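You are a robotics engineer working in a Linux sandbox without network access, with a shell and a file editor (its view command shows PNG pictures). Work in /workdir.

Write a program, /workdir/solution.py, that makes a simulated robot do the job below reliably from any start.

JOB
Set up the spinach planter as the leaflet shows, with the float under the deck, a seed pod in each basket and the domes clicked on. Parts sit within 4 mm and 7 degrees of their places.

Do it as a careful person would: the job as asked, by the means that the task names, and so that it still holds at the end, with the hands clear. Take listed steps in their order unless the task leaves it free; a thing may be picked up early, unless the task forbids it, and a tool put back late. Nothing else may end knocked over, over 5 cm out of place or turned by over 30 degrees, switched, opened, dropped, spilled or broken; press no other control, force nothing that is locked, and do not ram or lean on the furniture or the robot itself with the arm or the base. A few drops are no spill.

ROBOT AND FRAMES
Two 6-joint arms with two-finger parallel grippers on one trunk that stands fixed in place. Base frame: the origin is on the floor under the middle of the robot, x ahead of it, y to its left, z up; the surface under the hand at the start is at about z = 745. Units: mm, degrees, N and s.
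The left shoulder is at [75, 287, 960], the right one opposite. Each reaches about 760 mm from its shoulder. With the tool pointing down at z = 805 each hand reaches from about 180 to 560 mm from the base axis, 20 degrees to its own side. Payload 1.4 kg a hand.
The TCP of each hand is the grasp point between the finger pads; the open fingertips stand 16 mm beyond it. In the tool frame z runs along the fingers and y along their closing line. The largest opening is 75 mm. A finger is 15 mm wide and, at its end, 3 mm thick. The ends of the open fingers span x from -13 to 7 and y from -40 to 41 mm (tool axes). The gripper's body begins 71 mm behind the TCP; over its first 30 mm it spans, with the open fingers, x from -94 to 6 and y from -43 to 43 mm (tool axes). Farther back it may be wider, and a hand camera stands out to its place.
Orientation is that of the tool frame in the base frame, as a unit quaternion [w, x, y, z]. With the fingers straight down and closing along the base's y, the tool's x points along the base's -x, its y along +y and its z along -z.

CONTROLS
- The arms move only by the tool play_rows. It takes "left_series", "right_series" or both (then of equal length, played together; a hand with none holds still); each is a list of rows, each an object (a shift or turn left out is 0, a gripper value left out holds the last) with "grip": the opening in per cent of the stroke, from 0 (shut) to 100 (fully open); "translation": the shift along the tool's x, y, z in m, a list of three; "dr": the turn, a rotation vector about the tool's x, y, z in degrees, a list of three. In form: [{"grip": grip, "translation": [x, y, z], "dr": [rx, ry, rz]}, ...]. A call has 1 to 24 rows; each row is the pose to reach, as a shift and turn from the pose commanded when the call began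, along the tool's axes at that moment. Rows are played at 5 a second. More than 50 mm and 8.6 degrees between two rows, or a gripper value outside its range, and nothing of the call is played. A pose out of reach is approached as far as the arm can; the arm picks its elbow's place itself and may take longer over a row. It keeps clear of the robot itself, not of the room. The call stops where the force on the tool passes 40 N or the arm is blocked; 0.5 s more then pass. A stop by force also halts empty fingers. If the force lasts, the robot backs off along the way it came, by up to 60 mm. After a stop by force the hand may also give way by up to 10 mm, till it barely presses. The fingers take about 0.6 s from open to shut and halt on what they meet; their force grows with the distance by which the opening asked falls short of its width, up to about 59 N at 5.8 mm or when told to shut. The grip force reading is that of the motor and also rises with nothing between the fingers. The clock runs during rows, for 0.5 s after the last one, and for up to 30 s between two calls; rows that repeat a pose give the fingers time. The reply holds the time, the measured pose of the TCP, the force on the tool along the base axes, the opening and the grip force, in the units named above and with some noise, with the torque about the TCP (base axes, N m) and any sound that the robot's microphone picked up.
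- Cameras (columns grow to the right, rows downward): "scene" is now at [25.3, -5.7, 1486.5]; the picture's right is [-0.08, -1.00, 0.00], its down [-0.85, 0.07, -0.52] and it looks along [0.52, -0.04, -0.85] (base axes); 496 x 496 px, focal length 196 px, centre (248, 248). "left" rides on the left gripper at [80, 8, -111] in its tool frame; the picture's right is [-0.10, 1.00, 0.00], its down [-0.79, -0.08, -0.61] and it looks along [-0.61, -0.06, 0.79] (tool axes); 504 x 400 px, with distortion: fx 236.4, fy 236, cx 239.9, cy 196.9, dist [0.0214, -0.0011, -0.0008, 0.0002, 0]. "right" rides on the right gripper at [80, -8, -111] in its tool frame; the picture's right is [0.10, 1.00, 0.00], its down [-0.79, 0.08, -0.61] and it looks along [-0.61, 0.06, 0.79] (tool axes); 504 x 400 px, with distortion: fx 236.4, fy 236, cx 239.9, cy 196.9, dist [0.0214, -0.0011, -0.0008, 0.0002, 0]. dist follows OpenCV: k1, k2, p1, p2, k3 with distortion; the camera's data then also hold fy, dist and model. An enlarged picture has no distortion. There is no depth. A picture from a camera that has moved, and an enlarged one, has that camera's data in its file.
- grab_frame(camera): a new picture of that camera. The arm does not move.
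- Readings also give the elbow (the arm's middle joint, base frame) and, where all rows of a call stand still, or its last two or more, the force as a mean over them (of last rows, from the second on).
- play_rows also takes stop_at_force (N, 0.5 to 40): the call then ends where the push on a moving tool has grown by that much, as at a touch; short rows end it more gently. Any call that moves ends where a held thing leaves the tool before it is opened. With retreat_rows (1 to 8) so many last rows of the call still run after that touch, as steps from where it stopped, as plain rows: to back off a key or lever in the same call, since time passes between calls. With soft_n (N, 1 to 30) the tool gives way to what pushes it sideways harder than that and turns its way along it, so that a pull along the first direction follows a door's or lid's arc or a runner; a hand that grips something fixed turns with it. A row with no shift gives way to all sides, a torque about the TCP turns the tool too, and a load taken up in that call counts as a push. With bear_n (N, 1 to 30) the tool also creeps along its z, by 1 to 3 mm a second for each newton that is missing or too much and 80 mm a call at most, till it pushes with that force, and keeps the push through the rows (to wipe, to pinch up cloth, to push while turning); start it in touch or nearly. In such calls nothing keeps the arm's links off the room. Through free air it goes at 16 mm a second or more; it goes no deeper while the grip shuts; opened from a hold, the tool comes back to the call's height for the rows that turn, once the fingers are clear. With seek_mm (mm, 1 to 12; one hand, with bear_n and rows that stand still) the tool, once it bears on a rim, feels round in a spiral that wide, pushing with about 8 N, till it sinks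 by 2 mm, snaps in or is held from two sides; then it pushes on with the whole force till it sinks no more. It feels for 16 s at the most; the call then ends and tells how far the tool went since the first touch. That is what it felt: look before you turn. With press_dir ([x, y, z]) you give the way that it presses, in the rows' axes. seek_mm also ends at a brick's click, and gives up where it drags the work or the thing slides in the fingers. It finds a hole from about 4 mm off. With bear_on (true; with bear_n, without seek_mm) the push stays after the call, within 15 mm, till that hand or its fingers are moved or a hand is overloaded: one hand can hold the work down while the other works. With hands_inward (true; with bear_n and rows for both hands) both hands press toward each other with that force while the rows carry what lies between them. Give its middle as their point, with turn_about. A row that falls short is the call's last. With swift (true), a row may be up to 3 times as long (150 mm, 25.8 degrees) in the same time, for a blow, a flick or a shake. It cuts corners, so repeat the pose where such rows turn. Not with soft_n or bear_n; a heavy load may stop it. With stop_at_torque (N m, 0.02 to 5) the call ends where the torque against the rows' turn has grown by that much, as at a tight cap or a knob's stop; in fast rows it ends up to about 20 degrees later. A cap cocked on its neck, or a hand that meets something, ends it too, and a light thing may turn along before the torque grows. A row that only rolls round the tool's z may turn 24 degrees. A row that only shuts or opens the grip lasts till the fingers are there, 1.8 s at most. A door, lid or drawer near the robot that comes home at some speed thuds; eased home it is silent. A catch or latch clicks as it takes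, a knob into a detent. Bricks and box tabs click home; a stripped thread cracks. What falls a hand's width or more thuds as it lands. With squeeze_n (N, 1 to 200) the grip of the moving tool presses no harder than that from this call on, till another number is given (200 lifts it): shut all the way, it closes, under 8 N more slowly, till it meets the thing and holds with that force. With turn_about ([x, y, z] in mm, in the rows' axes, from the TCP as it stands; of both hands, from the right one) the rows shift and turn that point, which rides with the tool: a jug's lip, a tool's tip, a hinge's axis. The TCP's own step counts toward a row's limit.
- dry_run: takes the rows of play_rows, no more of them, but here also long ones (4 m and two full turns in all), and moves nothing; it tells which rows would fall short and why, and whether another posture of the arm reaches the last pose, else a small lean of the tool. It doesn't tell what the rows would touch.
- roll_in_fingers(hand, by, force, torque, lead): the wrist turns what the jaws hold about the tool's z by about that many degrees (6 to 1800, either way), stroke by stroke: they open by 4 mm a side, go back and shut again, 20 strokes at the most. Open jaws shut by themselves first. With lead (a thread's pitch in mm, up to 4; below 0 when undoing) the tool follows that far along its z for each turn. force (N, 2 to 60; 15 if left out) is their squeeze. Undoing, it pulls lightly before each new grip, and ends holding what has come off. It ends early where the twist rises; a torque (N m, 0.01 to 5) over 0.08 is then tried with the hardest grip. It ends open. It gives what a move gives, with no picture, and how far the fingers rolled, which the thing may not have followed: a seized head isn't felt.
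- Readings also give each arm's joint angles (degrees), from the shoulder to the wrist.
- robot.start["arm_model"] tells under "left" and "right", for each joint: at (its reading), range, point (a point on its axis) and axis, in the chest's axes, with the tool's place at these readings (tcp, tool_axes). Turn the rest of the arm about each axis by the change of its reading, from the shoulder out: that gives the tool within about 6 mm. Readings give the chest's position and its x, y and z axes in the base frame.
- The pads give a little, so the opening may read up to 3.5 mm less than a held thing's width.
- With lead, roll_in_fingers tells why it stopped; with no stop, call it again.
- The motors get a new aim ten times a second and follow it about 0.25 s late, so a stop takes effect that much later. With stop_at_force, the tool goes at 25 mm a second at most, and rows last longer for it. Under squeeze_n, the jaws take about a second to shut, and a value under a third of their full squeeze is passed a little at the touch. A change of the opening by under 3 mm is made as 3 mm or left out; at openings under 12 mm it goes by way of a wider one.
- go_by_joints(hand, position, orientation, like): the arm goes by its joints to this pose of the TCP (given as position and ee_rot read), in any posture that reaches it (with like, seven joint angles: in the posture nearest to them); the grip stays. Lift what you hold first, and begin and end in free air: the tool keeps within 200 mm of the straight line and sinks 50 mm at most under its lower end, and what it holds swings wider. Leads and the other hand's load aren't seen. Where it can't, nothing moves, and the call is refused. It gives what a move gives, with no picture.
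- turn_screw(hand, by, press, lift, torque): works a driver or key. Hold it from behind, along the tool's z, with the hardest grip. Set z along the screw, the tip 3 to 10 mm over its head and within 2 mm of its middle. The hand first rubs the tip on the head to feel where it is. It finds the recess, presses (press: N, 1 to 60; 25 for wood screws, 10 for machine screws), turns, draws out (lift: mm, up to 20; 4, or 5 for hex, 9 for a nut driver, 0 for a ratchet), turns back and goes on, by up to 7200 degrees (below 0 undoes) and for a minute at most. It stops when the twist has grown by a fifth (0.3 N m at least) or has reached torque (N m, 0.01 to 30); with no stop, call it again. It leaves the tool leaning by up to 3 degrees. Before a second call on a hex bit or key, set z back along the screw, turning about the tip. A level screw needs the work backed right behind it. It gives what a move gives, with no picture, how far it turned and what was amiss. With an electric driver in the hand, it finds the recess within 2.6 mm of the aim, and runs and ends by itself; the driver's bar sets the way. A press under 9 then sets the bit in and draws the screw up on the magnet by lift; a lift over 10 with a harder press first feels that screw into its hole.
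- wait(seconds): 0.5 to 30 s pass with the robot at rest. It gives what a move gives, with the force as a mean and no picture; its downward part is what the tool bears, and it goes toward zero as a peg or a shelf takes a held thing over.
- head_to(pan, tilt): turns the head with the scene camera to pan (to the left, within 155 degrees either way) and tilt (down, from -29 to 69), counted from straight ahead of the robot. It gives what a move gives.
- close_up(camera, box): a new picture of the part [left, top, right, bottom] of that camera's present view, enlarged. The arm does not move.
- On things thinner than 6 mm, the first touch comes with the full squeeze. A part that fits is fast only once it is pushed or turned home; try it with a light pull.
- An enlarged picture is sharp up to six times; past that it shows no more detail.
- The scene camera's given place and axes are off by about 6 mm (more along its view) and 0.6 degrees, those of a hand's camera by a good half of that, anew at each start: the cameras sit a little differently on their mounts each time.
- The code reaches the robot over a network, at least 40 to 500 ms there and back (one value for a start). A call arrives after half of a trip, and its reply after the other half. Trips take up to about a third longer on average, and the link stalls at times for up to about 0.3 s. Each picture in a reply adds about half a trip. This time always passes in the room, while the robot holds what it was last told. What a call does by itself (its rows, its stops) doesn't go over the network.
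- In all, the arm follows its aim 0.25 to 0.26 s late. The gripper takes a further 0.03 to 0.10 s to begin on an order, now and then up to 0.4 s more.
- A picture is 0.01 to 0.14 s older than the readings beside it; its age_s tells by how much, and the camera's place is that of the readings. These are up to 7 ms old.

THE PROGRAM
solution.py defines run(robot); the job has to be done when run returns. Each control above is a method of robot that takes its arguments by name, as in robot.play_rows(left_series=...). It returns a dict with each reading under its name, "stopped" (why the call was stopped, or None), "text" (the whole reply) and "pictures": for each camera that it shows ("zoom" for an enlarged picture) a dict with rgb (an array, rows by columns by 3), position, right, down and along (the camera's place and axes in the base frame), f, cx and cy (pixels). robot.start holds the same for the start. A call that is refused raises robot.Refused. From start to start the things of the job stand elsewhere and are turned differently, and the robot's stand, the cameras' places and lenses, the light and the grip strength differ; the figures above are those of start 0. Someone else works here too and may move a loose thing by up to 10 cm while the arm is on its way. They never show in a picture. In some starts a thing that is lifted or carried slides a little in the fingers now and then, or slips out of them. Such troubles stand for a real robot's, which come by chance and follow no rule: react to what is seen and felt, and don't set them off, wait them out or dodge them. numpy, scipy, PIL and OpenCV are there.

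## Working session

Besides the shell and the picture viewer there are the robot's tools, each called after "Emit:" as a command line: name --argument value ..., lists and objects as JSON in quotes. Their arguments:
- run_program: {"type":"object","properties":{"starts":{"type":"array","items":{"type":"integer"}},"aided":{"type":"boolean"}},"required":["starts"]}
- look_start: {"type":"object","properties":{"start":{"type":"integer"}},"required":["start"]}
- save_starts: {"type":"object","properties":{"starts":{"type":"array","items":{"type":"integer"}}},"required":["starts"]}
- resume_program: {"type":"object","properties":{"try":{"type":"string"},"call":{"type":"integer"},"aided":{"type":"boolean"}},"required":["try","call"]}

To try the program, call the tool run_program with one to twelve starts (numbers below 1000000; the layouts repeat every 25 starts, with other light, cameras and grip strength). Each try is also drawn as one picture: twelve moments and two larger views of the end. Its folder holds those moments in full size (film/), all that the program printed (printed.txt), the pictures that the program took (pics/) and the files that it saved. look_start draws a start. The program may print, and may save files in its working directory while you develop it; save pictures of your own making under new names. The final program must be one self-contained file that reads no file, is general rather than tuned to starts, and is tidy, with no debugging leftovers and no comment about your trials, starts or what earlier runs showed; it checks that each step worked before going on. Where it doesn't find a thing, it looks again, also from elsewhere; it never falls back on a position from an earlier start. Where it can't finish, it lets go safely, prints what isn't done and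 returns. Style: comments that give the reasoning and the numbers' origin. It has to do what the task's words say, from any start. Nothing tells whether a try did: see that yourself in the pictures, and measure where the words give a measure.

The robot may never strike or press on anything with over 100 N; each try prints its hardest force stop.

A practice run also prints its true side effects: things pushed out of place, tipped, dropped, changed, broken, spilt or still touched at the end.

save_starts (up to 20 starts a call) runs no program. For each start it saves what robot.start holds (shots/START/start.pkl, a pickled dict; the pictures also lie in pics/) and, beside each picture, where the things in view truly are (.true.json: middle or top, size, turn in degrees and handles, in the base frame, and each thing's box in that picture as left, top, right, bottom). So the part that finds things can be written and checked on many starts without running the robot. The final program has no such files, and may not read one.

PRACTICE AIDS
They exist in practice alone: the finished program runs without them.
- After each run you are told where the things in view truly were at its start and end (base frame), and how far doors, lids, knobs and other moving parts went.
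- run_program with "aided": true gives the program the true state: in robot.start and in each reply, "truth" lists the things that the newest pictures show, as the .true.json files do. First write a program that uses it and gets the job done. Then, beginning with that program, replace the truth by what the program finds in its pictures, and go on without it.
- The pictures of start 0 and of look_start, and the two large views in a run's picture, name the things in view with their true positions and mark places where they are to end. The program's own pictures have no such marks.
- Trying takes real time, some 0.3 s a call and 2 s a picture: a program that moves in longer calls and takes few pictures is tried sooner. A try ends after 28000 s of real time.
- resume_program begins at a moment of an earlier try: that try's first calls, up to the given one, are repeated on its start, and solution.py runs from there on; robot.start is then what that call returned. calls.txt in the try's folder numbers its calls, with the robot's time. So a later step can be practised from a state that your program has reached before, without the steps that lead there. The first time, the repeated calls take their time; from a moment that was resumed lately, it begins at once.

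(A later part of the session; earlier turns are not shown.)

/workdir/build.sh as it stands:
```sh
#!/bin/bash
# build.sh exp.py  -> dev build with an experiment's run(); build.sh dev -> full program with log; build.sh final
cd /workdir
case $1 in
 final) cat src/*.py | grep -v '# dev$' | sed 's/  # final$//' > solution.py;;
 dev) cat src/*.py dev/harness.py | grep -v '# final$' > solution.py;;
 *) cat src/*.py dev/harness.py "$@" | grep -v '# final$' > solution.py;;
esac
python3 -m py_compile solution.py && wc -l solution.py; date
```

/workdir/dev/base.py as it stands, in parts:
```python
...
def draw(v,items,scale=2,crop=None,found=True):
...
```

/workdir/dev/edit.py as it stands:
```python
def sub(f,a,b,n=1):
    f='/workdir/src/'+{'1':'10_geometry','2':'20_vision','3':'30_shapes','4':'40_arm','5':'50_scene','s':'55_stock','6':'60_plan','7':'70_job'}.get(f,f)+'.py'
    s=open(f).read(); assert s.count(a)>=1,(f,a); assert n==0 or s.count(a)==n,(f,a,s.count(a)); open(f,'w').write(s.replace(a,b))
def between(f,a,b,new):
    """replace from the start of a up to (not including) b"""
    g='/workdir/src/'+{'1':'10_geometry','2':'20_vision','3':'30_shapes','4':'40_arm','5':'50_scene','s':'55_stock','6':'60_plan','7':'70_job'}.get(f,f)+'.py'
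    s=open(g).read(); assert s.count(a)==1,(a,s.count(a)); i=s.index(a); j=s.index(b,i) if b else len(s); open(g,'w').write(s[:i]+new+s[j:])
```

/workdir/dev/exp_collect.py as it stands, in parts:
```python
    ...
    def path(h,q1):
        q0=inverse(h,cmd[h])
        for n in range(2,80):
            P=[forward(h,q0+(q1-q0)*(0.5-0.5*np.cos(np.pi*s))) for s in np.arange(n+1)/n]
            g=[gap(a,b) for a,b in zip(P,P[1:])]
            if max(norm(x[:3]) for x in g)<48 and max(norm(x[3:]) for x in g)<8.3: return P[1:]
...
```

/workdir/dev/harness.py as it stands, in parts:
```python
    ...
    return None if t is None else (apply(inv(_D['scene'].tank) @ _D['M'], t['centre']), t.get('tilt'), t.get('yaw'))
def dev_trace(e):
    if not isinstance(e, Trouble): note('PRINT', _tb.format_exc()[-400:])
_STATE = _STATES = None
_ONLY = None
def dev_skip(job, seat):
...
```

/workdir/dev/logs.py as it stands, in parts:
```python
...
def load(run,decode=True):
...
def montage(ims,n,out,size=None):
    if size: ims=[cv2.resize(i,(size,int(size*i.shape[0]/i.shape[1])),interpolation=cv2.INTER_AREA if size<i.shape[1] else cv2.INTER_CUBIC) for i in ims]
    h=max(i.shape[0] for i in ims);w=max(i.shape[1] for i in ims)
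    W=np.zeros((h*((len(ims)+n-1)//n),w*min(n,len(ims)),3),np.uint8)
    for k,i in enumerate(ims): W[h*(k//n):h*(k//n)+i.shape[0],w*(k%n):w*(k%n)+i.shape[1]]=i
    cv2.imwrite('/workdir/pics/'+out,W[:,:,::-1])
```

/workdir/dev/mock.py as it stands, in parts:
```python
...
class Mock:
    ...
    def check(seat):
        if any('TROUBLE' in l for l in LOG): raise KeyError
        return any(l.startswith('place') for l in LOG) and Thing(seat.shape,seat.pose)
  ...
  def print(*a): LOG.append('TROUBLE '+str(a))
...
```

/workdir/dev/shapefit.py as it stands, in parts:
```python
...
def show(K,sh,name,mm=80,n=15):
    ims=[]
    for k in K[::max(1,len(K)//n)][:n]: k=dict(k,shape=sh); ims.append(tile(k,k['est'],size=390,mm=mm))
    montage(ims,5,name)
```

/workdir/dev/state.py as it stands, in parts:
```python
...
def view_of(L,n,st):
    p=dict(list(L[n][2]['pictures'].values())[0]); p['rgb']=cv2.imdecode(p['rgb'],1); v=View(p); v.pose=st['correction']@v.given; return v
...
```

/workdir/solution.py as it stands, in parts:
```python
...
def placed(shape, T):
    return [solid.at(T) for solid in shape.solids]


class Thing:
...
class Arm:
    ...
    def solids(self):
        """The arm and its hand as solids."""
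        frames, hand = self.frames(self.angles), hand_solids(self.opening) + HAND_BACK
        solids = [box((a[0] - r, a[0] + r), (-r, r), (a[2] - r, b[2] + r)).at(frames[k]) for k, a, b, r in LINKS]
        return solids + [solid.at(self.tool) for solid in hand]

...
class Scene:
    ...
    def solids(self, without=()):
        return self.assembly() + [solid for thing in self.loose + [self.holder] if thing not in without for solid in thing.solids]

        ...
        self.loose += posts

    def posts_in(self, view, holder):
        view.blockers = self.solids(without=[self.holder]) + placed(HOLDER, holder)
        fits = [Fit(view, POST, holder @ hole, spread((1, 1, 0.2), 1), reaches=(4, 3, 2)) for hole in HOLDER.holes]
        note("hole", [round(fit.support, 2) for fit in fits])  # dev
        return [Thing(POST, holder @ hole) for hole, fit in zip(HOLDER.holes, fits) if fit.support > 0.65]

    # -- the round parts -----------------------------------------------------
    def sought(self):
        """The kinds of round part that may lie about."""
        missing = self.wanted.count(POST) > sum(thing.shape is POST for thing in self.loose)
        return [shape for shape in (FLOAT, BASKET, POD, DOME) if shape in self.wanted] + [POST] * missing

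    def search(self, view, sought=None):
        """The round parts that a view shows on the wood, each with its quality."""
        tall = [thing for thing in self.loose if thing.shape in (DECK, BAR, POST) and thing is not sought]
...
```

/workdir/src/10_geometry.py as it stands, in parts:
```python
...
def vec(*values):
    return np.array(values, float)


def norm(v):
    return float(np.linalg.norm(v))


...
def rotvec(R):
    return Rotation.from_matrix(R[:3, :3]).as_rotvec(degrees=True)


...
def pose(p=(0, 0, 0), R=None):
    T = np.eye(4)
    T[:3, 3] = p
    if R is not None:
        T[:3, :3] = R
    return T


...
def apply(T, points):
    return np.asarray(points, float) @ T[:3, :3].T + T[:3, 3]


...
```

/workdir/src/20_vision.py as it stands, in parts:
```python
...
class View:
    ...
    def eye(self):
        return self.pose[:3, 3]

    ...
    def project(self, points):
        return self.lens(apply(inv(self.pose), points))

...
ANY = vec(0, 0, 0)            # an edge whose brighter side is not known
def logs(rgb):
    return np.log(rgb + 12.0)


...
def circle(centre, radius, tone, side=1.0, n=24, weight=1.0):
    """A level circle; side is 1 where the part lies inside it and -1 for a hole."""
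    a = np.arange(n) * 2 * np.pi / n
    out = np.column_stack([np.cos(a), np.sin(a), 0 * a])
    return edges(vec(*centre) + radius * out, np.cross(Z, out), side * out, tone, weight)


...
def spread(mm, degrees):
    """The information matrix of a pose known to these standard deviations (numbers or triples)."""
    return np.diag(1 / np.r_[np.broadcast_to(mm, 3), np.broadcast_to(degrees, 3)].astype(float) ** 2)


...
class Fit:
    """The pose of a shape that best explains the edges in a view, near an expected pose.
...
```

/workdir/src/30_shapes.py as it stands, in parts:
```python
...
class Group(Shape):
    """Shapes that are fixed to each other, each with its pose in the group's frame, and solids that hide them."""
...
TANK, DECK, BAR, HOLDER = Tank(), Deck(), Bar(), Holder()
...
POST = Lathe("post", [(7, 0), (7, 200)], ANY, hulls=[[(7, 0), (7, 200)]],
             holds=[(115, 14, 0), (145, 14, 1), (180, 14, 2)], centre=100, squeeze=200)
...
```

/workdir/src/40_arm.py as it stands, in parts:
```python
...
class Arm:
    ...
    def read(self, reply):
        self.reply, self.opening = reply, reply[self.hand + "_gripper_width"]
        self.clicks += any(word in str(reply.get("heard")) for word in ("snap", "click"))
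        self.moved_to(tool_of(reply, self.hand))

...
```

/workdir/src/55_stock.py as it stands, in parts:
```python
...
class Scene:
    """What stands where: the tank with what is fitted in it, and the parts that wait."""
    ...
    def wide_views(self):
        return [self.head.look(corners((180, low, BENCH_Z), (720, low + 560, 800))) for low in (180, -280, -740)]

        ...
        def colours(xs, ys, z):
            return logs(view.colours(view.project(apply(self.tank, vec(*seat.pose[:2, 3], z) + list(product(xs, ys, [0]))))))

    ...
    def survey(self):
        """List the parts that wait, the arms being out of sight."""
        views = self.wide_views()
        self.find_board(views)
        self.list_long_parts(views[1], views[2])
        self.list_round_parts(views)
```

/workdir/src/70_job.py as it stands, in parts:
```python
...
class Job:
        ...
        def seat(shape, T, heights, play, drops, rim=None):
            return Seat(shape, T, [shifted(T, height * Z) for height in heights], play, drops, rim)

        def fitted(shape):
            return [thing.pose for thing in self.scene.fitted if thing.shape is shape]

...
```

```bash
cd /workdir; cat > dev/replay.py <<'E'
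# offline: scene camera replay with nearest logged box
exec(open('/workdir/dev/state.py').read())
def dev_frame(*a): pass
class Replay:
    def __init__(s,L,a,b):
        s.L=L; s.P=[e for e in L[a:b] if e[1].get('camera')=='scene']; s.n=0
    def head_to(s,**k): pass
    def wait(s,**k): pass
    def _out(s,e):
        s.n+=1
        return dict(e[2],pictures={c:dict(p,rgb=cv2.imdecode(p['rgb'],1)) for c,p in e[2]['pictures'].items()})
    def grab_frame(s,camera): return s._out([e for e in s.L if e[0]=='grab_frame' and e[1]['camera']=='scene'][0])
    def close_up(s,camera,box):
        e=min((e for e in s.P if e[0]=='close_up'),key=lambda e:norm(vec(*e[1]['box'])-box))
        return s._out(e)
E
cat > /tmp/t.py <<'E'
exec(open('/workdir/dev/replay.py').read())
import time
def note(*a): pass
for run in ('015_start0','015_start2','015_start4','015_start5','015_start7'):
    L=load(run,False); end=next(i for i in range(5,40) if L[i][0]=='play_rows'); r=Replay(L,5,end); t=time.time()
    sc=Scene(r); print(run,r.n,round(time.time()-t,1),sc.tank[:3,3],sorted(t.shape.name[:4] for t in sc.loose))
    print(sc.check()); sc.survey(); print(len(sc.loose),round(time.time()-t,1))
E
python3 /tmp/t.py; cat dev/mock.py | head -70
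```

```text
015_start0 6 4.2 [366.36 -36.34 757.  ] ['bask', 'bask', 'bask', 'bask', 'deck', 'dome', 'dome', 'dome', 'dome', 'floa', 'ligh', 'pod', 'pod', 'pod', 'pod', 'post', 'post']
None
17 6.1
015_start2 6 5.4 [ 305.54 -135.76  757.  ] ['bask', 'bask', 'bask', 'bask', 'deck', 'dome', 'dome', 'dome', 'dome', 'floa', 'ligh', 'pod', 'pod', 'pod', 'pod', 'post', 'post']
None
17 8.6
015_start4 7 8.1 [ 323.05 -136.05  757.  ] ['bask', 'bask', 'bask', 'bask', 'deck', 'dome', 'dome', 'dome', 'dome', 'floa', 'ligh', 'pod', 'pod', 'pod', 'pod']
None
15 13.9
015_start5 6 4.4 [418.48 -66.43 757.  ] ['bask', 'bask', 'bask', 'bask', 'deck', 'dome', 'dome', 'dome', 'dome', 'floa', 'ligh', 'pod', 'pod', 'pod', 'pod', 'post', 'post']
None
17 6.7
015_start7 6 4.0 [415.34  80.41 757.  ] ['bask', 'bask', 'bask', 'bask', 'deck', 'dome', 'dome', 'dome', 'dome', 'floa', 'ligh', 'pod', 'pod', 'pod', 'pod', 'post', 'post']
None
17 6.0
exec(open('/workdir/dev/base.py').read())
import json,time
np.set_printoptions(precision=1,suppress=True,linewidth=200)
VERB=False; LOG=[]
def note(*a):
    if VERB or a[0] in('plan','meet','route','touch','place'): LOG.append(' '.join(str(x) for x in a).replace('array',''))
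def keep(*a): pass
def off_truth(*a): return ''
SH={'net basket':BASKET,'spinach seed pod':POD,'grow dome':DOME,'water float':FLOAT,'lamp post':POST,'planter deck':DECK,'grow light bar':BAR}
class Mock:
    class Refused(Exception): pass
    def __init__(s,layout):
        s.start=pickle.load(open(f'/workdir/shots/{layout}/start.pkl','rb')); s.T={h:tool_of(s.start,h) for h in HANDS}; s.w={h:75 for h in HANDS}; s.f={h:0 for h in HANDS}; s.width=0; s.calls=0; s.rows=0
    def reply(s):
        r={'stopped':None,'text':'click','heard':'snap'}; s.calls+=1
        for h in HANDS:
            x,y,z,w=Rotation.from_matrix(s.T[h][:3,:3]).as_quat()
            r.update({h+'_position':s.T[h][:3,3],h+'_ee_rot':[w,x,y,z],h+'_gripper_width':s.w[h],h+'_gripper_force':s.f[h],h+'_force':[0,0,0],h+'_joint angles':[0]*7})
        return r
    def go_by_joints(s,**k): return s.reply()
    def play_rows(s,**k):
        for h in HANDS:
            if h+'_series' in k:
                a=s.job.arms[h]; s.rows+=len(k[h+'_series']); row=k[h+'_series'][-1]
                s.T[h]=forward(h,np.clip(a.q,a.aim-a.load-FRICTION,a.aim-a.load+FRICTION))
                if 'grip' in row: s.w[h]=s.width if 'squeeze_n' in k else row['grip']*.75; s.f[h]=50*('squeeze_n' in k)
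        return s.reply()
def layout_things(layout):
    out={}
    for f in glob.glob(f'/workdir/shots/{layout}/pics/*.true.json'):
        for t in json.load(open(f))['things']: out[(t['name'],tuple(t['centre']))]=t
    return list(out.values())
def make(layout,seed=0):
    rng=np.random.default_rng(seed); R=Mock(layout); job=Job(R); R.job=job; ts=layout_things(layout); sc=job.scene=Scene.__new__(Scene)
    d=[t for t in ts if t['name']=='planter deck'][0]; sc.tank=pose((d['centre'][0]-100,d['centre'][1],757)); sc.fitted=[]
    sc.board=Board.__new__(Board); sc.board.pose=sc.tank@pose((90,0,0))
    sc.board.solids=[box((0,2000),(-2000,2000),(0,BENCH_Z)),box(*zip(-BOARD_HALF,BOARD_HALF),(-20,0)).at(sc.board.pose)]
    sc.clutter=[box((275,480),(-150,150),(-12,340)).at(sc.tank)]
    sc.holder=Thing(HOLDER,sc.tank@pose((200,-285,0))); sc.loose=[Thing(POST,sc.holder.pose@T) for T in HOLDER.holes]
    for t in ts:
        sh=SH.get(t['name'])
        if sh in (DECK,BAR): sc.loose.append(Thing(sh,pose((t['centre'][0],t['centre'][1],t['foot_top_z'][0]))))
        elif sh not in (None,POST):
            Rm=turn(Z*(rng.uniform(0,360) if not 10<t['tilt']<30 else -90))@turn(Y*t['tilt']); T=pose(vec(*t['centre'])-Rm@(sh.height/2*Z),Rm)
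            sc.loose.append(Thing(sh,T))
    for h,a in job.arms.items(): a.follow([PARK[h]])
    job.find_again=lambda arm,t:t; job.still_there=job.glance_at_held=lambda *a:None; job.oversee=lambda a:0
    def check(seat):
        if any('TROUBLE' in l for l in LOG): raise KeyError
        return any(l.startswith('place') for l in LOG) and Thing(seat.shape,seat.pose)
    sc.check=check; sc.survey=lambda:None; sc.accept=sc.fitted.append
    return R,job
WIDTH={BASKET:43,POD:25,DOME:43,FLOAT:8,POST:13,DECK:56,BAR:47}
if __name__=='__main__':
  _print=print
  def print(*a): LOG.append('TROUBLE '+str(a))
  V='-v' in sys.argv
  for layout in [int(a) for a in sys.argv[1:] if a!='-v']:
    R,job=make(layout); _print('layout',layout,job.scene.tank[:3,3]); t0=time.time()
    for seat in job.seats():
        LOG=[]; R.width=WIDTH[seat.shape]
        if not any(t.shape is seat.shape for t in job.scene.loose): job.scene.fitted.append(Thing(seat.shape,seat.pose)); continue
        try: job.fill(seat)
        except (Trouble,KeyError) as e:
            LOG.append('FAILED'); job.scene.fitted.append(Thing(seat.shape,seat.pose))
            for a in job.arms.values(): a.held=None
        if V or any('TROUBLE' in l or 'meet' in l for l in LOG): _print('  ',seat.shape.name,*[l[:170] for l in LOG[1:] if V or 'TROUBLE' in l or 'meet' in l][:5 if not V else 20],sep='\n      ' if V else ' | ')
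    _print(R.calls,R.rows,round(time.time()-t0))
```

```bash
cd /workdir; cat > /tmp/t.py <<'E'
exec(open('/workdir/dev/replay.py').read())
run='015_start4'
L=load(run,False); end=next(i for i in range(5,40) if L[i][0]=='play_rows'); r=Replay(L,5,end)
sc=Scene(r); print(sc.holder.pose[:3,3]-sc.tank[:3,3], rotvec(sc.holder.pose), sc.board.pose[:3,3]-sc.tank[:3,3])
v=sc.wide_views()[2]
T=sc.tank@pose((200,-285,0))
kit=Group([(HOLDER, np.eye(4))] + [(POST, h) for h in HOLDER.holes])
f=Fit(v,kit,T,spread((5, 5, 1), (0.3, 0.3, 3))); print(f.count,f.support,f.pose[:3,3]-sc.tank[:3,3])
montage([draw(v,[(kit,sc.holder.pose)],2),draw(v,[(kit,f.pose)],2)],2,'a.png',750)
E
python3 /tmp/t.py | grep -v survey; grep -m5 -n hole runs/015_start4/out.txt
```

```text
   long [(np.float32(0.9), array([ 320., -134.]), 0), (np.float32(0.58), array([ 318., -134.]), -3), (np.float32(0.42), array([ 320., -134.]), 3), (np.float32(0.32), array([ 306., -134.]), 6)]
   long [(np.float32(0.91), array([ 420., -136.]), 0), (np.float32(0.87), array([ 422., -136.]), -3), (np.float32(0.71), array([ 424., -138.]), 3), (np.float32(0.56), array([ 420., -136.]), -6)]
   long [(np.float32(0.94), array([ 518., -138.]), 0), (np.float32(0.7), array([ 518., -136.]), -3), (np.float32(0.51), array([ 516., -138.]), 3), (np.float32(0.34), array([ 514., -162.]), -6)]
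   trace 16.0 1.0 1.0 202 [ 1.1  -0.39  0.03 -0.   -0.   -0.12]
   trace 38.0 0.99 0.9 178 [ 1.38 -0.33  0.05 -0.   -0.   -0.09]
   hole [0.57, 0.62]
   HOLDER [-0.04  0.02  0.    0.    0.    0.01] [(117, 0.72), (85, 0.73), (93, 0.79)]
   hole [0.57, 0.62]
[ 196.94 -287.71    0.  ] [ 0.    0.   -0.69] [90.02  0.79  0.  ]
116 0.7116564417177914 [ 196.89 -287.67   -0.08]
3:[10] hole 0.57 27
4:[10] hole 0.62 30
28:[32] hole 0.53 25
29:[32] hole 0.65 31
54:[54] hole 0.57 27
```

View /workdir/pics/a.png

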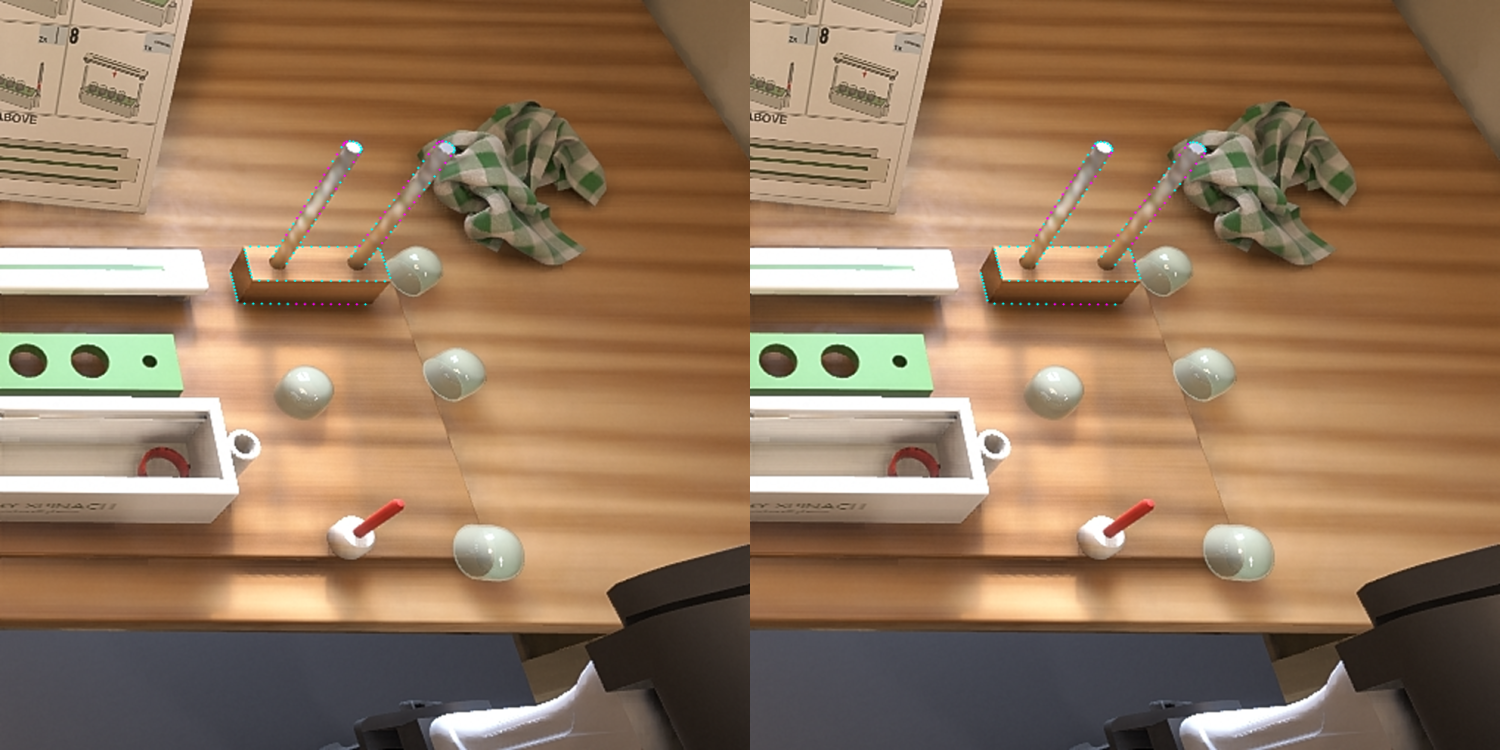

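```bash
cd /workdir; for r in runs/01[345]_*; do echo -n "$r: "; grep ' hole ' $r/out.txt | awk '{printf "%s ", $3}' | tail -c 150; echo; done; for r in runs/020*; do grep hole $r/out.txt; done
cat > /tmp/t.py <<'E'
exec(open('/workdir/dev/replay.py').read())
import os
ims=[]
for run in sorted(os.listdir('/workdir/runs')):
    if run[:3] not in ('015',): continue
    L=load(run,False)
    ks=[k for k in range(17) if os.path.exists('/workdir/runs/%s/state%02d.pkl'%(run,k))]
    for k in (ks[1],ks[-1]):
        st=pickle.load(open('/workdir/runs/%s/state%02d.pkl'%(run,k),'rb'))
        c=[n for n in range(5,st['n']+8) if L[n][0]=='close_up' and L[n][1]['camera']=='scene' and L[n][1]['box'][2]>430]
        v=view_of(L,c[-1],st); H=st['holder']
        p=v.project(apply(H,(0,0,100))); ims.append(cv2.getRectSubPix(v.rgb,(150,150),tuple(map(float,p))))
        print(run,k,[round(Fit(v, POST, H @ hole, spread((1, 1, 0.2), 1), reaches=(4, 3, 2)).support,2) for hole in HOLDER.holes+(pose((0,0,0)),pose((0,74,0)),pose((0,-74,0)))])
montage(ims,6,'a.png',250)
E
python3 /tmp/t.py
```

```text
runs/013_start0: 
runs/013_start10: 
runs/013_start3: 
runs/013_start9: 
runs/014_start0: 0.96 0.85 0.96 0.83 0.96 0.81 0.94 0.85 0.94 0.83 0.94 0.85 0.96 0.83 0.94 0.87 0.96 0.83 0.96 0.85 0.96 0.83 0.96 0.85 0.96 0.83 0.96 0.81 
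runs/014_start9: 85 0.85 0.9 0.85 0.9 0.87 0.9 0.87 0.85 0.85 0.88 0.85 0.9 0.91 0.9 0.87 0.9 0.91 0.94 0.87 0.9 0.91 0.92 0.83 0.83 0.89 0.4 0.83 0.88 0.83 0.85 0.83 
runs/015_start0: 1 0.94 0.85 0.92 0.83 0.92 0.85 0.92 0.81 0.94 0.83 0.9 0.81 0.94 0.83 0.92 0.85 0.9 0.83 0.92 0.83 0.92 0.79 0.92 0.81 0.92 0.79 0.19 0.85 0.21 0.85 
runs/015_start2: 0.74 0.92 0.74 0.92 0.74 0.92 0.74 0.92 0.74 0.92 0.74 0.92 0.74 0.92 0.74 0.92 0.74 0.92 0.74 0.92 0.74 0.92 0.74 0.92 0.74 0.92 0.74 0.92 0.74 0.92 
runs/015_start3: 0.89 0.87 0.91 0.87 0.91 0.87 0.91 0.87 0.87 0.89 0.89 0.87 0.89 0.89 0.87 0.89 0.89 0.91 0.91 0.91 
runs/015_start4: 65 0.57 0.6 0.55 0.65 0.6 0.65 0.57 0.67 0.62 0.71 0.62 0.67 0.62 0.65 0.62 0.67 0.62 0.67 0.62 0.67 0.62 0.67 0.62 0.67 0.6 0.62 0.13 0.15 0.13 0.08 
runs/015_start5: .85 0.98 0.89 1.0 0.87 1.0 0.85 0.98 0.87 1.0 0.85 0.98 0.85 0.98 0.87 0.98 0.87 0.98 0.85 0.98 0.85 0.98 0.85 0.98 0.83 1.0 0.85 0.98 0.89 0.98 0.87 
runs/015_start7: 0.81 0.85 0.83 0.85 0.85 0.85 0.85 0.83 0.85 0.85 0.85 0.85 0.87 0.85 0.85 0.85 0.83 0.85 0.85 0.83 0.83 0.85 0.85 0.85 0.81 0.85 0.77 0.87 0.83 0.79 
[10] hole [0.91, 0.83]
[10] hole [0.68, 0.85]
[10] hole [0.79, 0.91]
[10] hole [0.87, 0.87]
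[10] hole [0.88, 0.83]
015_start0 1 [0.75, 0.68, 0.1, 0.23, 0.35]
015_start0 16 [0.19, 0.2, 0.13, 0.18, 0.29]
015_start2 1 [0.67, 0.77, 0.08, 0.34, 0.3]
015_start2 10 [0.64, 0.77, 0.09, 0.32, 0.27]
015_start3 1 [0.71, 0.73, 0.09, 0.03, 0.2]
015_start3 1 [0.71, 0.73, 0.09, 0.03, 0.2]
015_start4 1 [0.44, 0.51, 0.06, 0.12, 0.3]
015_start4 11 [0.48, 0.49, 0.06, 0.1, 0.32]
015_start5 1 [0.79, 0.74, 0.15, 0.06, 0.34]
015_start5 6 [0.79, 0.71, 0.16, 0.12, 0.32]
015_start7 1 [0.67, 0.65, 0.09, 0.0, 0.17]
015_start7 10 [0.65, 0.71, 0.08, 0.0, 0.18]
```

View /workdir/pics/a.png

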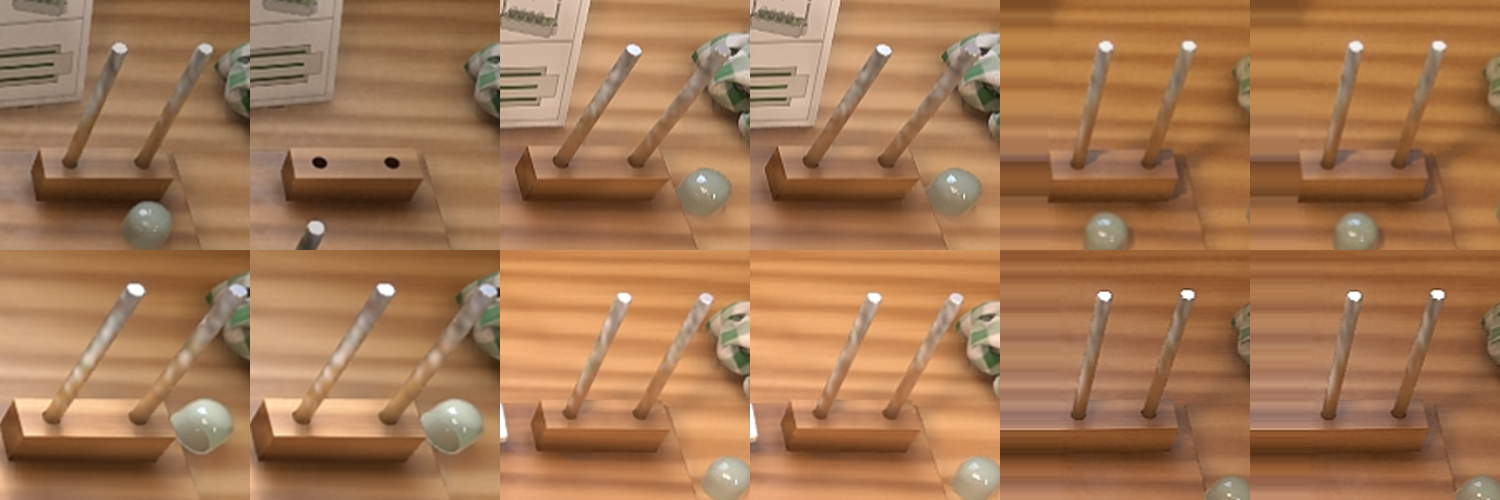

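```bash
cd /workdir; cat > /tmp/t.py <<'E'
exec(open('/workdir/dev/replay.py').read())
import os
for run in sorted(os.listdir('/workdir/runs')):
    if run[:3] not in ('015','014'): continue
    L=load(run,False)
    ks=[k for k in range(17) if os.path.exists('/workdir/runs/%s/state%02d.pkl'%(run,k))]
    for k in (ks[1],ks[-1]):
        st=pickle.load(open('/workdir/runs/%s/state%02d.pkl'%(run,k),'rb'))
        c=[n for n in range(5,min(len(L),st['n']+8)) if L[n][0]=='close_up' and L[n][1]['camera']=='scene' and L[n][1]['box'][2]>430]
        v=view_of(L,c[-1],st); H=st['holder']
        out=[]
        for hole in HOLDER.holes:
            g=[np.median(logs(v.colours(v.project(apply(H@hole,circle((0,0,40),r,ANY)[:,:3]))))[:,0]) for r in (3,14)]
            out.append(round(float(g[0]-g[1]),2))
        print(run,k,out)
E
python3 /tmp/t.py
```

```text
014_start0 1 [-0.41, -0.42]
014_start0 1 [-0.41, -0.42]
014_start9 1 [-0.39, -0.43]
014_start9 12 [-0.39, -0.44]
015_start0 1 [-0.41, -0.43]
015_start0 16 [-1.29, -1.45]
015_start2 1 [-0.35, -0.37]
015_start2 10 [-0.35, -0.37]
015_start3 1 [-0.36, -0.38]
015_start3 1 [-0.36, -0.38]
015_start4 1 [-0.39, -0.46]
015_start4 11 [-0.38, -0.45]
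015_start5 1 [-0.35, -0.37]
015_start5 6 [-0.34, -0.36]
015_start7 1 [-0.34, -0.38]
015_start7 10 [-0.36, -0.36]
```

```bash
cd /workdir; python3 - <<'E'
exec(open('dev/edit.py').read())
between('s','    def posts_in','    # -- the round parts','''    def posts_in(self, view, holder):
        """The posts mirror the wood, so few of their edges show. But an empty hole is nearly black:
        1.3 darker than the block in log units, where a post's foot is 0.4 darker."""
        view.blockers, posts = self.solids(without=[self.holder]) + placed(HOLDER, holder), []
        for T in holder @ HOLDER.holes:
            hole, block = (np.median(logs(view.colours(view.project(apply(T, circle(40 * Z, r, ANY)[:, :3]))))) for r in (3, 14))
            fit = Fit(view, POST, T, spread((1, 1, 0.2), 1), reaches=(4, 3, 2))
            note("hole", round(fit.support, 2), round(hole - block, 2))  # dev
            if fit.support > 0.4 and hole - block > -0.75:
                posts.append(Thing(POST, T))
        return posts

''')
sub('s','np.median(logs(view.colours(view.project(apply(T, circle(40 * Z, r, ANY)[:, :3]))))) for r in (3, 14))','np.median(logs(view.colours(view.project(apply(T, circle(40 * Z, r, ANY)[:, :3]))))[:, 0])\n                           for r in (3, 14))')
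E
cat > /tmp/t.py <<'E'
exec(open('/workdir/dev/replay.py').read())
import time
def note(*a):
    if a[0] in('hole','HOLDER'): print(a)
for run in ('015_start4',):
    L=load(run,False); end=next(i for i in range(5,40) if L[i][0]=='play_rows'); r=Replay(L,5,end); t=time.time()
    sc=Scene(r); print(run,r.n,round(time.time()-t,1),sc.tank[:3,3],sorted(t.shape.name[:4] for t in sc.loose))
E
python3 /tmp/t.py; python3 -m pyflakes --version; ./build.sh final; python3 -m pyflakes solution.py; ./build.sh dev
```

```text
('hole', 0.57, np.float32(-0.39))
('hole', 0.62, np.float32(-0.47))
015_start4 6 5.6 [ 323.05 -136.05  757.  ] ['bask', 'bask', 'bask', 'bask', 'deck', 'dome', 'dome', 'dome', 'dome', 'floa', 'ligh', 'pod', 'pod', 'pod', 'pod', 'post', 'post']
2247 solution.py
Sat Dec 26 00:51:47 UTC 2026
2397 solution.py
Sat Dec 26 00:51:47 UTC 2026
python3.13: No module named pyflakes
python3.13: No module named pyflakes
```

```bash
cd /workdir; python3 - <<'E'
s=open('dev/mock.py').read()
s=s.replace("sc.check=check; sc.survey=lambda:None; sc.accept=sc.fitted.append","sc.check=check; sc.survey=lambda:None; sc.accept=sc.fitted.append; sc.last_seen={}\n    for a in job.arms.values(): a.look=lambda *k,a=a:a.whole")
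s=s.replace("def off_truth","def dev_trace(e):\n    import traceback\n    if not isinstance(e,Trouble): traceback.print_exc()\ndef off_truth")
s=s.replace("job.scene.fitted.append(Thing(seat.shape,seat.pose)); continue","job.scene.fitted.append(Thing(seat.shape,seat.pose)); continue")
open('dev/mock.py','w').write(s)
E
timeout 500 python3 dev/mock.py 1 2 2>&1 | tail -30
```

```text
layout 1 [366.  70. 757.]
   | deck | TROUBLE ('the fingers closed to 56 mm on the deck; trying again',)
232 1764 17
layout 2 [ 316. -130.  757.]
   | deck | TROUBLE ('the fingers closed to 56 mm on the deck; trying again',)
   | dome | meet [ 433.4 -117.9  939.7] [  2.1  17.1 137.1 -37.9 -55.3  57.5] [-30.7  60.8  54.2  47.8  65.2 -97.9] hold [-0.  0. 17.] 40
259 1976 44
```

Emit:
run_program --starts '[1,2,3,4,9,11]' --aided true

```text
start 1: the program ran to its end; ended at 343 s after 130 calls; force stops 0; side effects: none; picture: runs/021_start1/film.png
truly, at the start (base frame, mm): water float middle [424.0, -336.0, 792.0], turned 156.0 degrees; planter deck middle [466.0, 70.0, 775.0], turned -90.0 degrees; net basket middle [529.0, 491.0, 763.0], turned -179.0 degrees; spinach seed pod middle [284.0, 402.0, 776.0], turned -180.0 degrees; net basket middle [358.0, 413.0, 784.0], turned -20.0 degrees; net basket middle [410.0, 329.0, 784.0], turned -102.0 degrees; spinach seed pod middle [537.0, 317.0, 788.0], turned -172.0 degrees; net basket middle [454.0, 477.0, 762.0], turned -42.0 degrees; lamp post middle [566.0, -178.0, 857.0], turned -90.0 degrees; lamp post middle [566.0, -252.0, 857.0], turned -90.0 degrees; grow light bar middle [561.0, 70.0, 776.0], turned -90.0 degrees; grow dome middle [574.0, -332.0, 768.0], turned 127.0 degrees; grow dome middle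 [317.0, -331.0, 768.0], turned 14.0 degrees; grow dome middle [387.0, -262.0, 774.0], turned 177.0 degrees; grow dome middle [494.0, -303.0, 774.0], turned -137.0 degrees; planter tank middle [366.0, 70.0, 792.0], turned -90.0 degrees
truly, at the end (base frame, mm): water float middle [511.0, 292.0, 768.0], turned -61.0 degrees; planter deck middle [467.0, 70.0, 775.0], turned -90.0 degrees; net basket middle [529.0, 491.0, 763.0], turned -179.0 degrees; spinach seed pod middle [284.0, 402.0, 776.0], turned -180.0 degrees; net basket middle [358.0, 413.0, 784.0], turned -20.0 degrees; spinach seed pod middle [538.0, 388.0, 788.0], turned -124.0 degrees; net basket middle [410.0, 329.0, 784.0], turned -102.0 degrees; spinach seed pod middle [537.0, 317.0, 788.0], turned -172.0 degrees; net basket middle [454.0, 477.0, 762.0], turned -42.0 degrees; spinach seed pod middle [608.0, 425.0, 788.0], turned 85.0 degrees; lamp post middle [566.0, -178.0, 857.0], turned -90.0 degrees; lamp post middle [566.0, -252.0, 857.0], turned -90.0 degrees; grow light bar middle [561.0, 70.0, 776.0], turned -90.0 degrees; grow dome middle [317.0, -331.0, 768.0], turned 14.0 degrees; grow dome middle [387.0, -262.0, 774.0], turned 177.0 degrees; oak board middle [456.0, 70.0, 771.0], turned -90.0 degrees
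r route for the right arm; trying again
no clear route for the right arm; trying again
no clear route for the right arm; trying again
no clear route for the right arm; trying again
no clear route for the right arm; trying again
no clear route for the right arm; trying again
no clear route for the right arm; trying again
Giving up: a float is still not in its place.
Not done: float, deck, basket, pod, dome, basket, pod, dome, basket, pod, dome, basket, pod, dome, post, post, light bar
no clear route for the right arm
left arm: the part slipped out of the fingers
no clear route for the right arm

start 2: the program ran to its end; ended at 382 s after 214 calls; force stops 0; side effects: none; picture: runs/021_start2/film.png
truly, at the start (base frame, mm): water float middle [457.0, -468.0, 804.0], turned -14.0 degrees; planter deck middle [416.0, -130.0, 775.0], turned -90.0 degrees; net basket middle [247.0, 93.0, 784.0], turned -89.0 degrees; spinach seed pod middle [430.0, 139.0, 788.0], turned 127.0 degrees; net basket middle [294.0, 227.0, 784.0], turned -113.0 degrees; spinach seed pod middle [282.0, 287.0, 776.0], turned 10.0 degrees; net basket middle [227.0, 196.0, 772.0], turned -169.0 degrees; spinach seed pod middle [602.0, 148.0, 757.0], turned -116.0 degrees; net basket middle [307.0, 139.0, 784.0], turned 174.0 degrees; spinach seed pod middle [489.0, 232.0, 788.0], turned 51.0 degrees; lamp post middle [516.0, -378.0, 857.0], turned -90.0 degrees; lamp post middle [516.0, -452.0, 857.0], turned -90.0 degrees; grow light bar middle [505.0, -74.0, 776.0], turned -90.0 degrees; grow dome middle [291.0, -375.0, 774.0], turned -90.0 degrees; grow dome middle [279.0, -581.0, 762.0], turned 14.0 degrees; grow dome middle [391.0, -465.0, 774.0], turned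 25.0 degrees
truly, at the end (base frame, mm): water float middle [316.0, -245.0, 808.0], turned 75.0 degrees; planter deck middle [418.0, -127.0, 775.0], turned -92.0 degrees; net basket middle [247.0, 93.0, 784.0], turned -89.0 degrees; spinach seed pod middle [430.0, 139.0, 788.0], turned 127.0 degrees; net basket middle [294.0, 227.0, 784.0], turned -113.0 degrees; spinach seed pod middle [282.0, 287.0, 776.0], turned 10.0 degrees; net basket middle [227.0, 196.0, 772.0], turned -169.0 degrees; spinach seed pod middle [602.0, 148.0, 757.0], turned -116.0 degrees; net basket middle [307.0, 139.0, 784.0], turned 174.0 degrees; spinach seed pod middle [489.0, 232.0, 788.0], turned 51.0 degrees; lamp post middle [516.0, -378.0, 857.0], turned -90.0 degrees; lamp post middle [516.0, -452.0, 857.0], turned -90.0 degrees; grow light bar middle [505.0, -74.0, 776.0], turned -90.0 degrees; grow dome middle [291.0, -375.0, 774.0], turned -90.0 degrees; grow dome middle [279.0, -581.0, 762.0], turned 14.0 degrees; grow dome middle [391.0, -465.0, 774.0], turned 25.0 degrees
10 mm above and 5 mm beside its place; trying again
the deck sits askew in the fingers; trying again
the deck sits askew in the fingers; trying again
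the deck sits askew in the fingers; trying again
the deck does not come into line; trying again
the deck sits askew in the fingers; trying again
the deck sits askew in the fingers; trying again
the deck sits askew in the fingers; trying again
the deck sits askew in the fingers; trying again
Giving up: a deck is still not in its place.
Not done: deck, basket, pod, dome, basket, pod, dome, basket, pod, dome, basket, pod, dome, post, post, light bar

start 3: the program ran to its end; ended at 305 s after 192 calls; force stops 0; side effects: none; picture: runs/021_start3/film.png
truly, at the start (base frame, mm): water float middle [413.0, -335.0, 792.0], turned 29.0 degrees; planter deck middle [516.0, 70.0, 775.0], turned -90.0 degrees; net basket middle [432.0, 389.0, 784.0], turned 165.0 degrees; spinach seed pod middle [331.0, 359.0, 776.0], turned -87.0 degrees; net basket middle [558.0, 479.0, 772.0], turned -66.0 degrees; spinach seed pod middle [544.0, 362.0, 788.0], turned -52.0 degrees; net basket middle [645.0, 301.0, 784.0], turned -177.0 degrees; spinach seed pod middle [374.0, 367.0, 788.0], turned 67.0 degrees; net basket middle [374.0, 468.0, 772.0], turned -124.0 degrees; lamp post middle [616.0, -178.0, 857.0], turned -90.0 degrees; lamp post middle [616.0, -252.0, 857.0], turned -90.0 degrees; grow light bar middle [611.0, 70.0, 776.0], turned -90.0 degrees; grow dome middle [543.0, -203.0, 774.0], turned 116.0 degrees; grow dome middle [427.0, -260.0, 774.0], turned -36.0 degrees; grow dome middle [471.0, -175.0, 774.0], turned -90.0 degrees; grow dome middle [579.0, -381.0, 762.0], turned 13.0 degrees
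truly, at the end (base frame, mm): planter deck middle [416.0, 69.0, 827.0], turned -90.0 degrees; net basket middle [432.0, 389.0, 784.0], turned 165.0 degrees; spinach seed pod middle [331.0, 359.0, 776.0], turned -87.0 degrees; net basket middle [558.0, 479.0, 772.0], turned -66.0 degrees; spinach seed pod middle [544.0, 362.0, 788.0], turned -52.0 degrees; net basket middle [645.0, 301.0, 784.0], turned -177.0 degrees; spinach seed pod middle [374.0, 367.0, 788.0], turned 67.0 degrees; net basket middle [374.0, 468.0, 772.0], turned -124.0 degrees; spinach seed pod middle [571.0, 300.0, 788.0], turned -170.0 degrees; lamp post middle [616.0, -178.0, 857.0], turned -90.0 degrees; lamp post middle [616.0, -252.0, 857.0], turned -90.0 degrees; grow light bar middle [611.0, 70.0, 776.0], turned -90.0 degrees; grow dome middle [543.0, -203.0, 774.0], turned 116.0 degrees; grow dome middle [427.0, -260.0, 774.0], turned -36.0 degrees; grow dome middle [471.0, -175.0, 774.0], turned -90.0 degrees; grow dome middle [579.0, -381.0, 762.0], turned 13.0 degrees
o bring a deck to its place; trying again
no way to bring a deck to its place; trying again
no way to bring a deck to its place; trying again
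no way to bring a deck to its place; trying again
no way to bring a deck to its place; trying again
no way to bring a deck to its place; trying again
no way to bring a deck to its place; trying again
no way to bring a deck to its place; trying again
no way to bring a deck to its place; trying again
Giving up: a deck is still not in its place.
Not done: deck, basket, pod, dome, basket, pod, dome, basket, pod, dome, basket, pod, dome, post, post, light bar

start 4: the program ran to its end; ended at 315 s after 181 calls; force stops 0; side effects: none; picture: runs/021_start4/film.png
truly, at the start (base frame, mm): water float middle [259.0, -390.0, 804.0], turned -28.0 degrees; planter deck middle [416.0, -130.0, 775.0], turned -90.0 degrees; net basket middle [375.0, 123.0, 784.0], turned 139.0 degrees; spinach seed pod middle [231.0, 230.0, 776.0], turned 19.0 degrees; net basket middle [323.0, 220.0, 784.0], turned 120.0 degrees; spinach seed pod middle [549.0, 277.0, 776.0], turned 8.0 degrees; net basket middle [539.0, 124.0, 784.0], turned 97.0 degrees; spinach seed pod middle [450.0, 108.0, 788.0], turned 24.0 degrees; net basket middle [401.0, 279.0, 763.0], turned 6.0 degrees; spinach seed pod middle [259.0, 161.0, 788.0], turned -18.0 degrees; lamp post middle [516.0, -378.0, 857.0], turned -90.0 degrees; lamp post middle [516.0, -452.0, 857.0], turned -90.0 degrees; grow light bar middle [511.0, -130.0, 776.0], turned -90.0 degrees; grow dome middle [416.0, -532.0, 768.0], turned 157.0 degrees; grow dome middle [247.0, -502.0, 770.0], turned 140.0 degrees; grow dome middle [393.0, -384.0, 774.0], turned -89.0 degrees
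truly, at the end (base frame, mm): water float middle [317.0, -244.0, 808.0], turned 2.0 degrees; planter deck middle [414.0, -129.0, 775.0], turned -90.0 degrees; net basket middle [375.0, 123.0, 784.0], turned 139.0 degrees; spinach seed pod middle [231.0, 230.0, 776.0], turned 19.0 degrees; net basket middle [323.0, 220.0, 784.0], turned 120.0 degrees; spinach seed pod middle [549.0, 277.0, 776.0], turned 8.0 degrees; net basket middle [539.0, 124.0, 784.0], turned 97.0 degrees; spinach seed pod middle [450.0, 108.0, 788.0], turned 24.0 degrees; net basket middle [401.0, 279.0, 763.0], turned 6.0 degrees; spinach seed pod middle [259.0, 161.0, 788.0], turned -18.0 degrees; lamp post middle [516.0, -378.0, 857.0], turned -90.0 degrees; lamp post middle [516.0, -452.0, 857.0], turned -90.0 degrees; grow light bar middle [511.0, -130.0, 776.0], turned -90.0 degrees; grow dome middle [416.0, -532.0, 768.0], turned 157.0 degrees; grow dome middle [247.0, -502.0, 770.0], turned 140.0 degrees; grow dome middle [393.0, -384.0, 774.0], turned -89.0 degrees

the deck sits askew in the fingers; trying again
the deck sits askew in the fingers; trying again
the deck sits askew in the fingers; trying again
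the deck sits askew in the fingers; trying again
the deck sits askew in the fingers; trying again
the deck sits askew in the fingers; trying again
the deck sits askew in the fingers; trying again
the deck sits askew in the fingers; trying again
the deck sits askew in the fingers; trying again
Giving up: a deck is still not in its place.
Not done: deck, basket, pod, dome, basket, pod, dome, basket, pod, dome, basket, pod, dome, post, post, light bar

start 9: the program ran to its end; ended at 1226 s after 833 calls; force stops 0; side effects: none; picture: runs/021_start9/film.png
truly, at the start (base frame, mm): water float middle [464.0, -547.0, 756.0], turned -110.0 degrees; planter deck middle [516.0, -80.0, 775.0], turned -90.0 degrees; net basket middle [367.0, 172.0, 784.0], turned 117.0 degrees; spinach seed pod middle [399.0, 321.0, 776.0], turned -34.0 degrees; net basket middle [530.0, 258.0, 784.0], turned -39.0 degrees; spinach seed pod middle [469.0, 233.0, 788.0], turned -34.0 degrees; net basket middle [467.0, 165.0, 784.0], turned -56.0 degrees; spinach seed pod middle [618.0, 222.0, 788.0], turned -95.0 degrees; net basket middle [526.0, 335.0, 772.0], turned 33.0 degrees; spinach seed pod middle [640.0, 287.0, 788.0], turned -165.0 degrees; lamp post middle [616.0, -328.0, 857.0], turned -90.0 degrees; lamp post middle [616.0, -402.0, 857.0], turned -90.0 degrees; grow light bar middle [611.0, -80.0, 776.0], turned -90.0 degrees; grow dome middle [541.0, -368.0, 774.0], turned -163.0 degrees; grow dome middle [364.0, -363.0, 774.0], turned 113.0 degrees; grow dome middle [459.0, -357.0, 774.0], turned -2.0 degrees
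truly, at the end (base frame, mm): water float middle [416.0, -195.0, 808.0], turned 123.0 degrees; planter deck middle [417.0, -79.0, 827.0], turned -90.0 degrees; net basket middle [418.0, -140.0, 822.0], turned 14.0 degrees; spinach seed pod middle [418.0, -140.0, 830.0], turned -76.0 degrees; net basket middle [418.0, -29.0, 822.0], turned -47.0 degrees; spinach seed pod middle [416.0, -83.0, 830.0], turned -96.0 degrees; net basket middle [416.0, 29.0, 822.0], turned -75.0 degrees; spinach seed pod middle [417.0, -29.0, 830.0], turned -172.0 degrees; net basket middle [417.0, -83.0, 822.0], turned 38.0 degrees; lamp post middle [616.0, -328.0, 857.0], turned -90.0 degrees; lamp post middle [616.0, -402.0, 857.0], turned -90.0 degrees; grow light bar middle [611.0, -80.0, 776.0], turned -90.0 degrees; grow dome middle [541.0, -368.0, 774.0], turned -163.0 degrees; grow dome middle [356.0, -357.0, 774.0], turned -65.0 degrees; grow dome middle [459.0, -357.0, 774.0], turned -2.0 degrees; grow dome middle [416.0, 29.0, 861.0], turned 145.0 degrees
ove and 3 mm beside its place; trying again
the dome ended 6 mm above and 1 mm beside its place; trying again
the dome ended 8 mm above and 1 mm beside its place; trying again
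the dome ended 8 mm above and 1 mm beside its place; trying again
the dome ended 6 mm above and 1 mm beside its place; trying again
the dome ended 8 mm above and 1 mm beside its place; trying again
the dome ended 9 mm above and 2 mm beside its place; trying again
the dome ended 8 mm above and 0 mm beside its place; trying again
Giving up: a dome is still not in its place.
Not done: dome, dome, dome, post, post, light bar

start 11: the program ran to its end; ended at 427 s after 217 calls; force stops 0; side effects: none; picture: runs/021_start11/film.png
truly, at the start (base frame, mm): water float middle [280.0, -606.0, 756.0], turned 174.0 degrees; planter deck middle [416.0, -130.0, 775.0], turned -90.0 degrees; net basket middle [329.0, 181.0, 784.0], turned -47.0 degrees; spinach seed pod middle [409.0, 261.0, 776.0], turned 34.0 degrees; net basket middle [543.0, 280.0, 772.0], turned 50.0 degrees; spinach seed pod middle [223.0, 142.0, 776.0], turned 53.0 degrees; net basket middle [406.0, 187.0, 784.0], turned -163.0 degrees; spinach seed pod middle [340.0, 270.0, 776.0], turned -116.0 degrees; net basket middle [284.0, 285.0, 763.0], turned 6.0 degrees; spinach seed pod middle [396.0, 92.0, 788.0], turned 20.0 degrees; lamp post middle [516.0, -378.0, 857.0], turned -90.0 degrees; lamp post middle [516.0, -452.0, 857.0], turned -90.0 degrees; grow light bar middle [511.0, -130.0, 776.0], turned -90.0 degrees; grow dome middle [453.0, -411.0, 774.0], turned 2.0 degrees; grow dome middle [301.0, -401.0, 774.0], turned -7.0 degrees; grow dome middle [362.0, -487.0, 774.0], turned 110.0 degrees
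truly, at the end (base frame, mm): water float middle [316.0, -245.0, 808.0], turned -50.0 degrees; planter deck middle [412.0, -131.0, 775.0], turned -90.0 degrees; net basket middle [329.0, 181.0, 784.0], turned -47.0 degrees; spinach seed pod middle [409.0, 261.0, 776.0], turned 34.0 degrees; net basket middle [543.0, 280.0, 772.0], turned 50.0 degrees; spinach seed pod middle [223.0, 142.0, 776.0], turned 53.0 degrees; net basket middle [406.0, 187.0, 784.0], turned -163.0 degrees; spinach seed pod middle [340.0, 270.0, 776.0], turned -116.0 degrees; net basket middle [284.0, 285.0, 763.0], turned 6.0 degrees; spinach seed pod middle [396.0, 92.0, 788.0], turned 20.0 degrees; lamp post middle [516.0, -378.0, 857.0], turned -90.0 degrees; lamp post middle [516.0, -452.0, 857.0], turned -90.0 degrees; grow light bar middle [511.0, -130.0, 776.0], turned -90.0 degrees; grow dome middle [453.0, -411.0, 774.0], turned 2.0 degrees; grow dome middle [301.0, -401.0, 774.0], turned -7.0 degrees; grow dome middle [362.0, -487.0, 774.0], turned 110.0 degrees

the deck sits askew in the fingers; trying again
the deck sits askew in the fingers; trying again
the deck sits askew in the fingers; trying again
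the deck sits askew in the fingers; trying again
the deck sits askew in the fingers; trying again
the deck sits askew in the fingers; trying again
the deck sits askew in the fingers; trying again
the deck sits askew in the fingers; trying again
the deck sits askew in the fingers; trying again
Giving up: a deck is still not in its place.
Not done: deck, basket, pod, dome, basket, pod, dome, basket, pod, dome, basket, pod, dome, post, post, light bar
```

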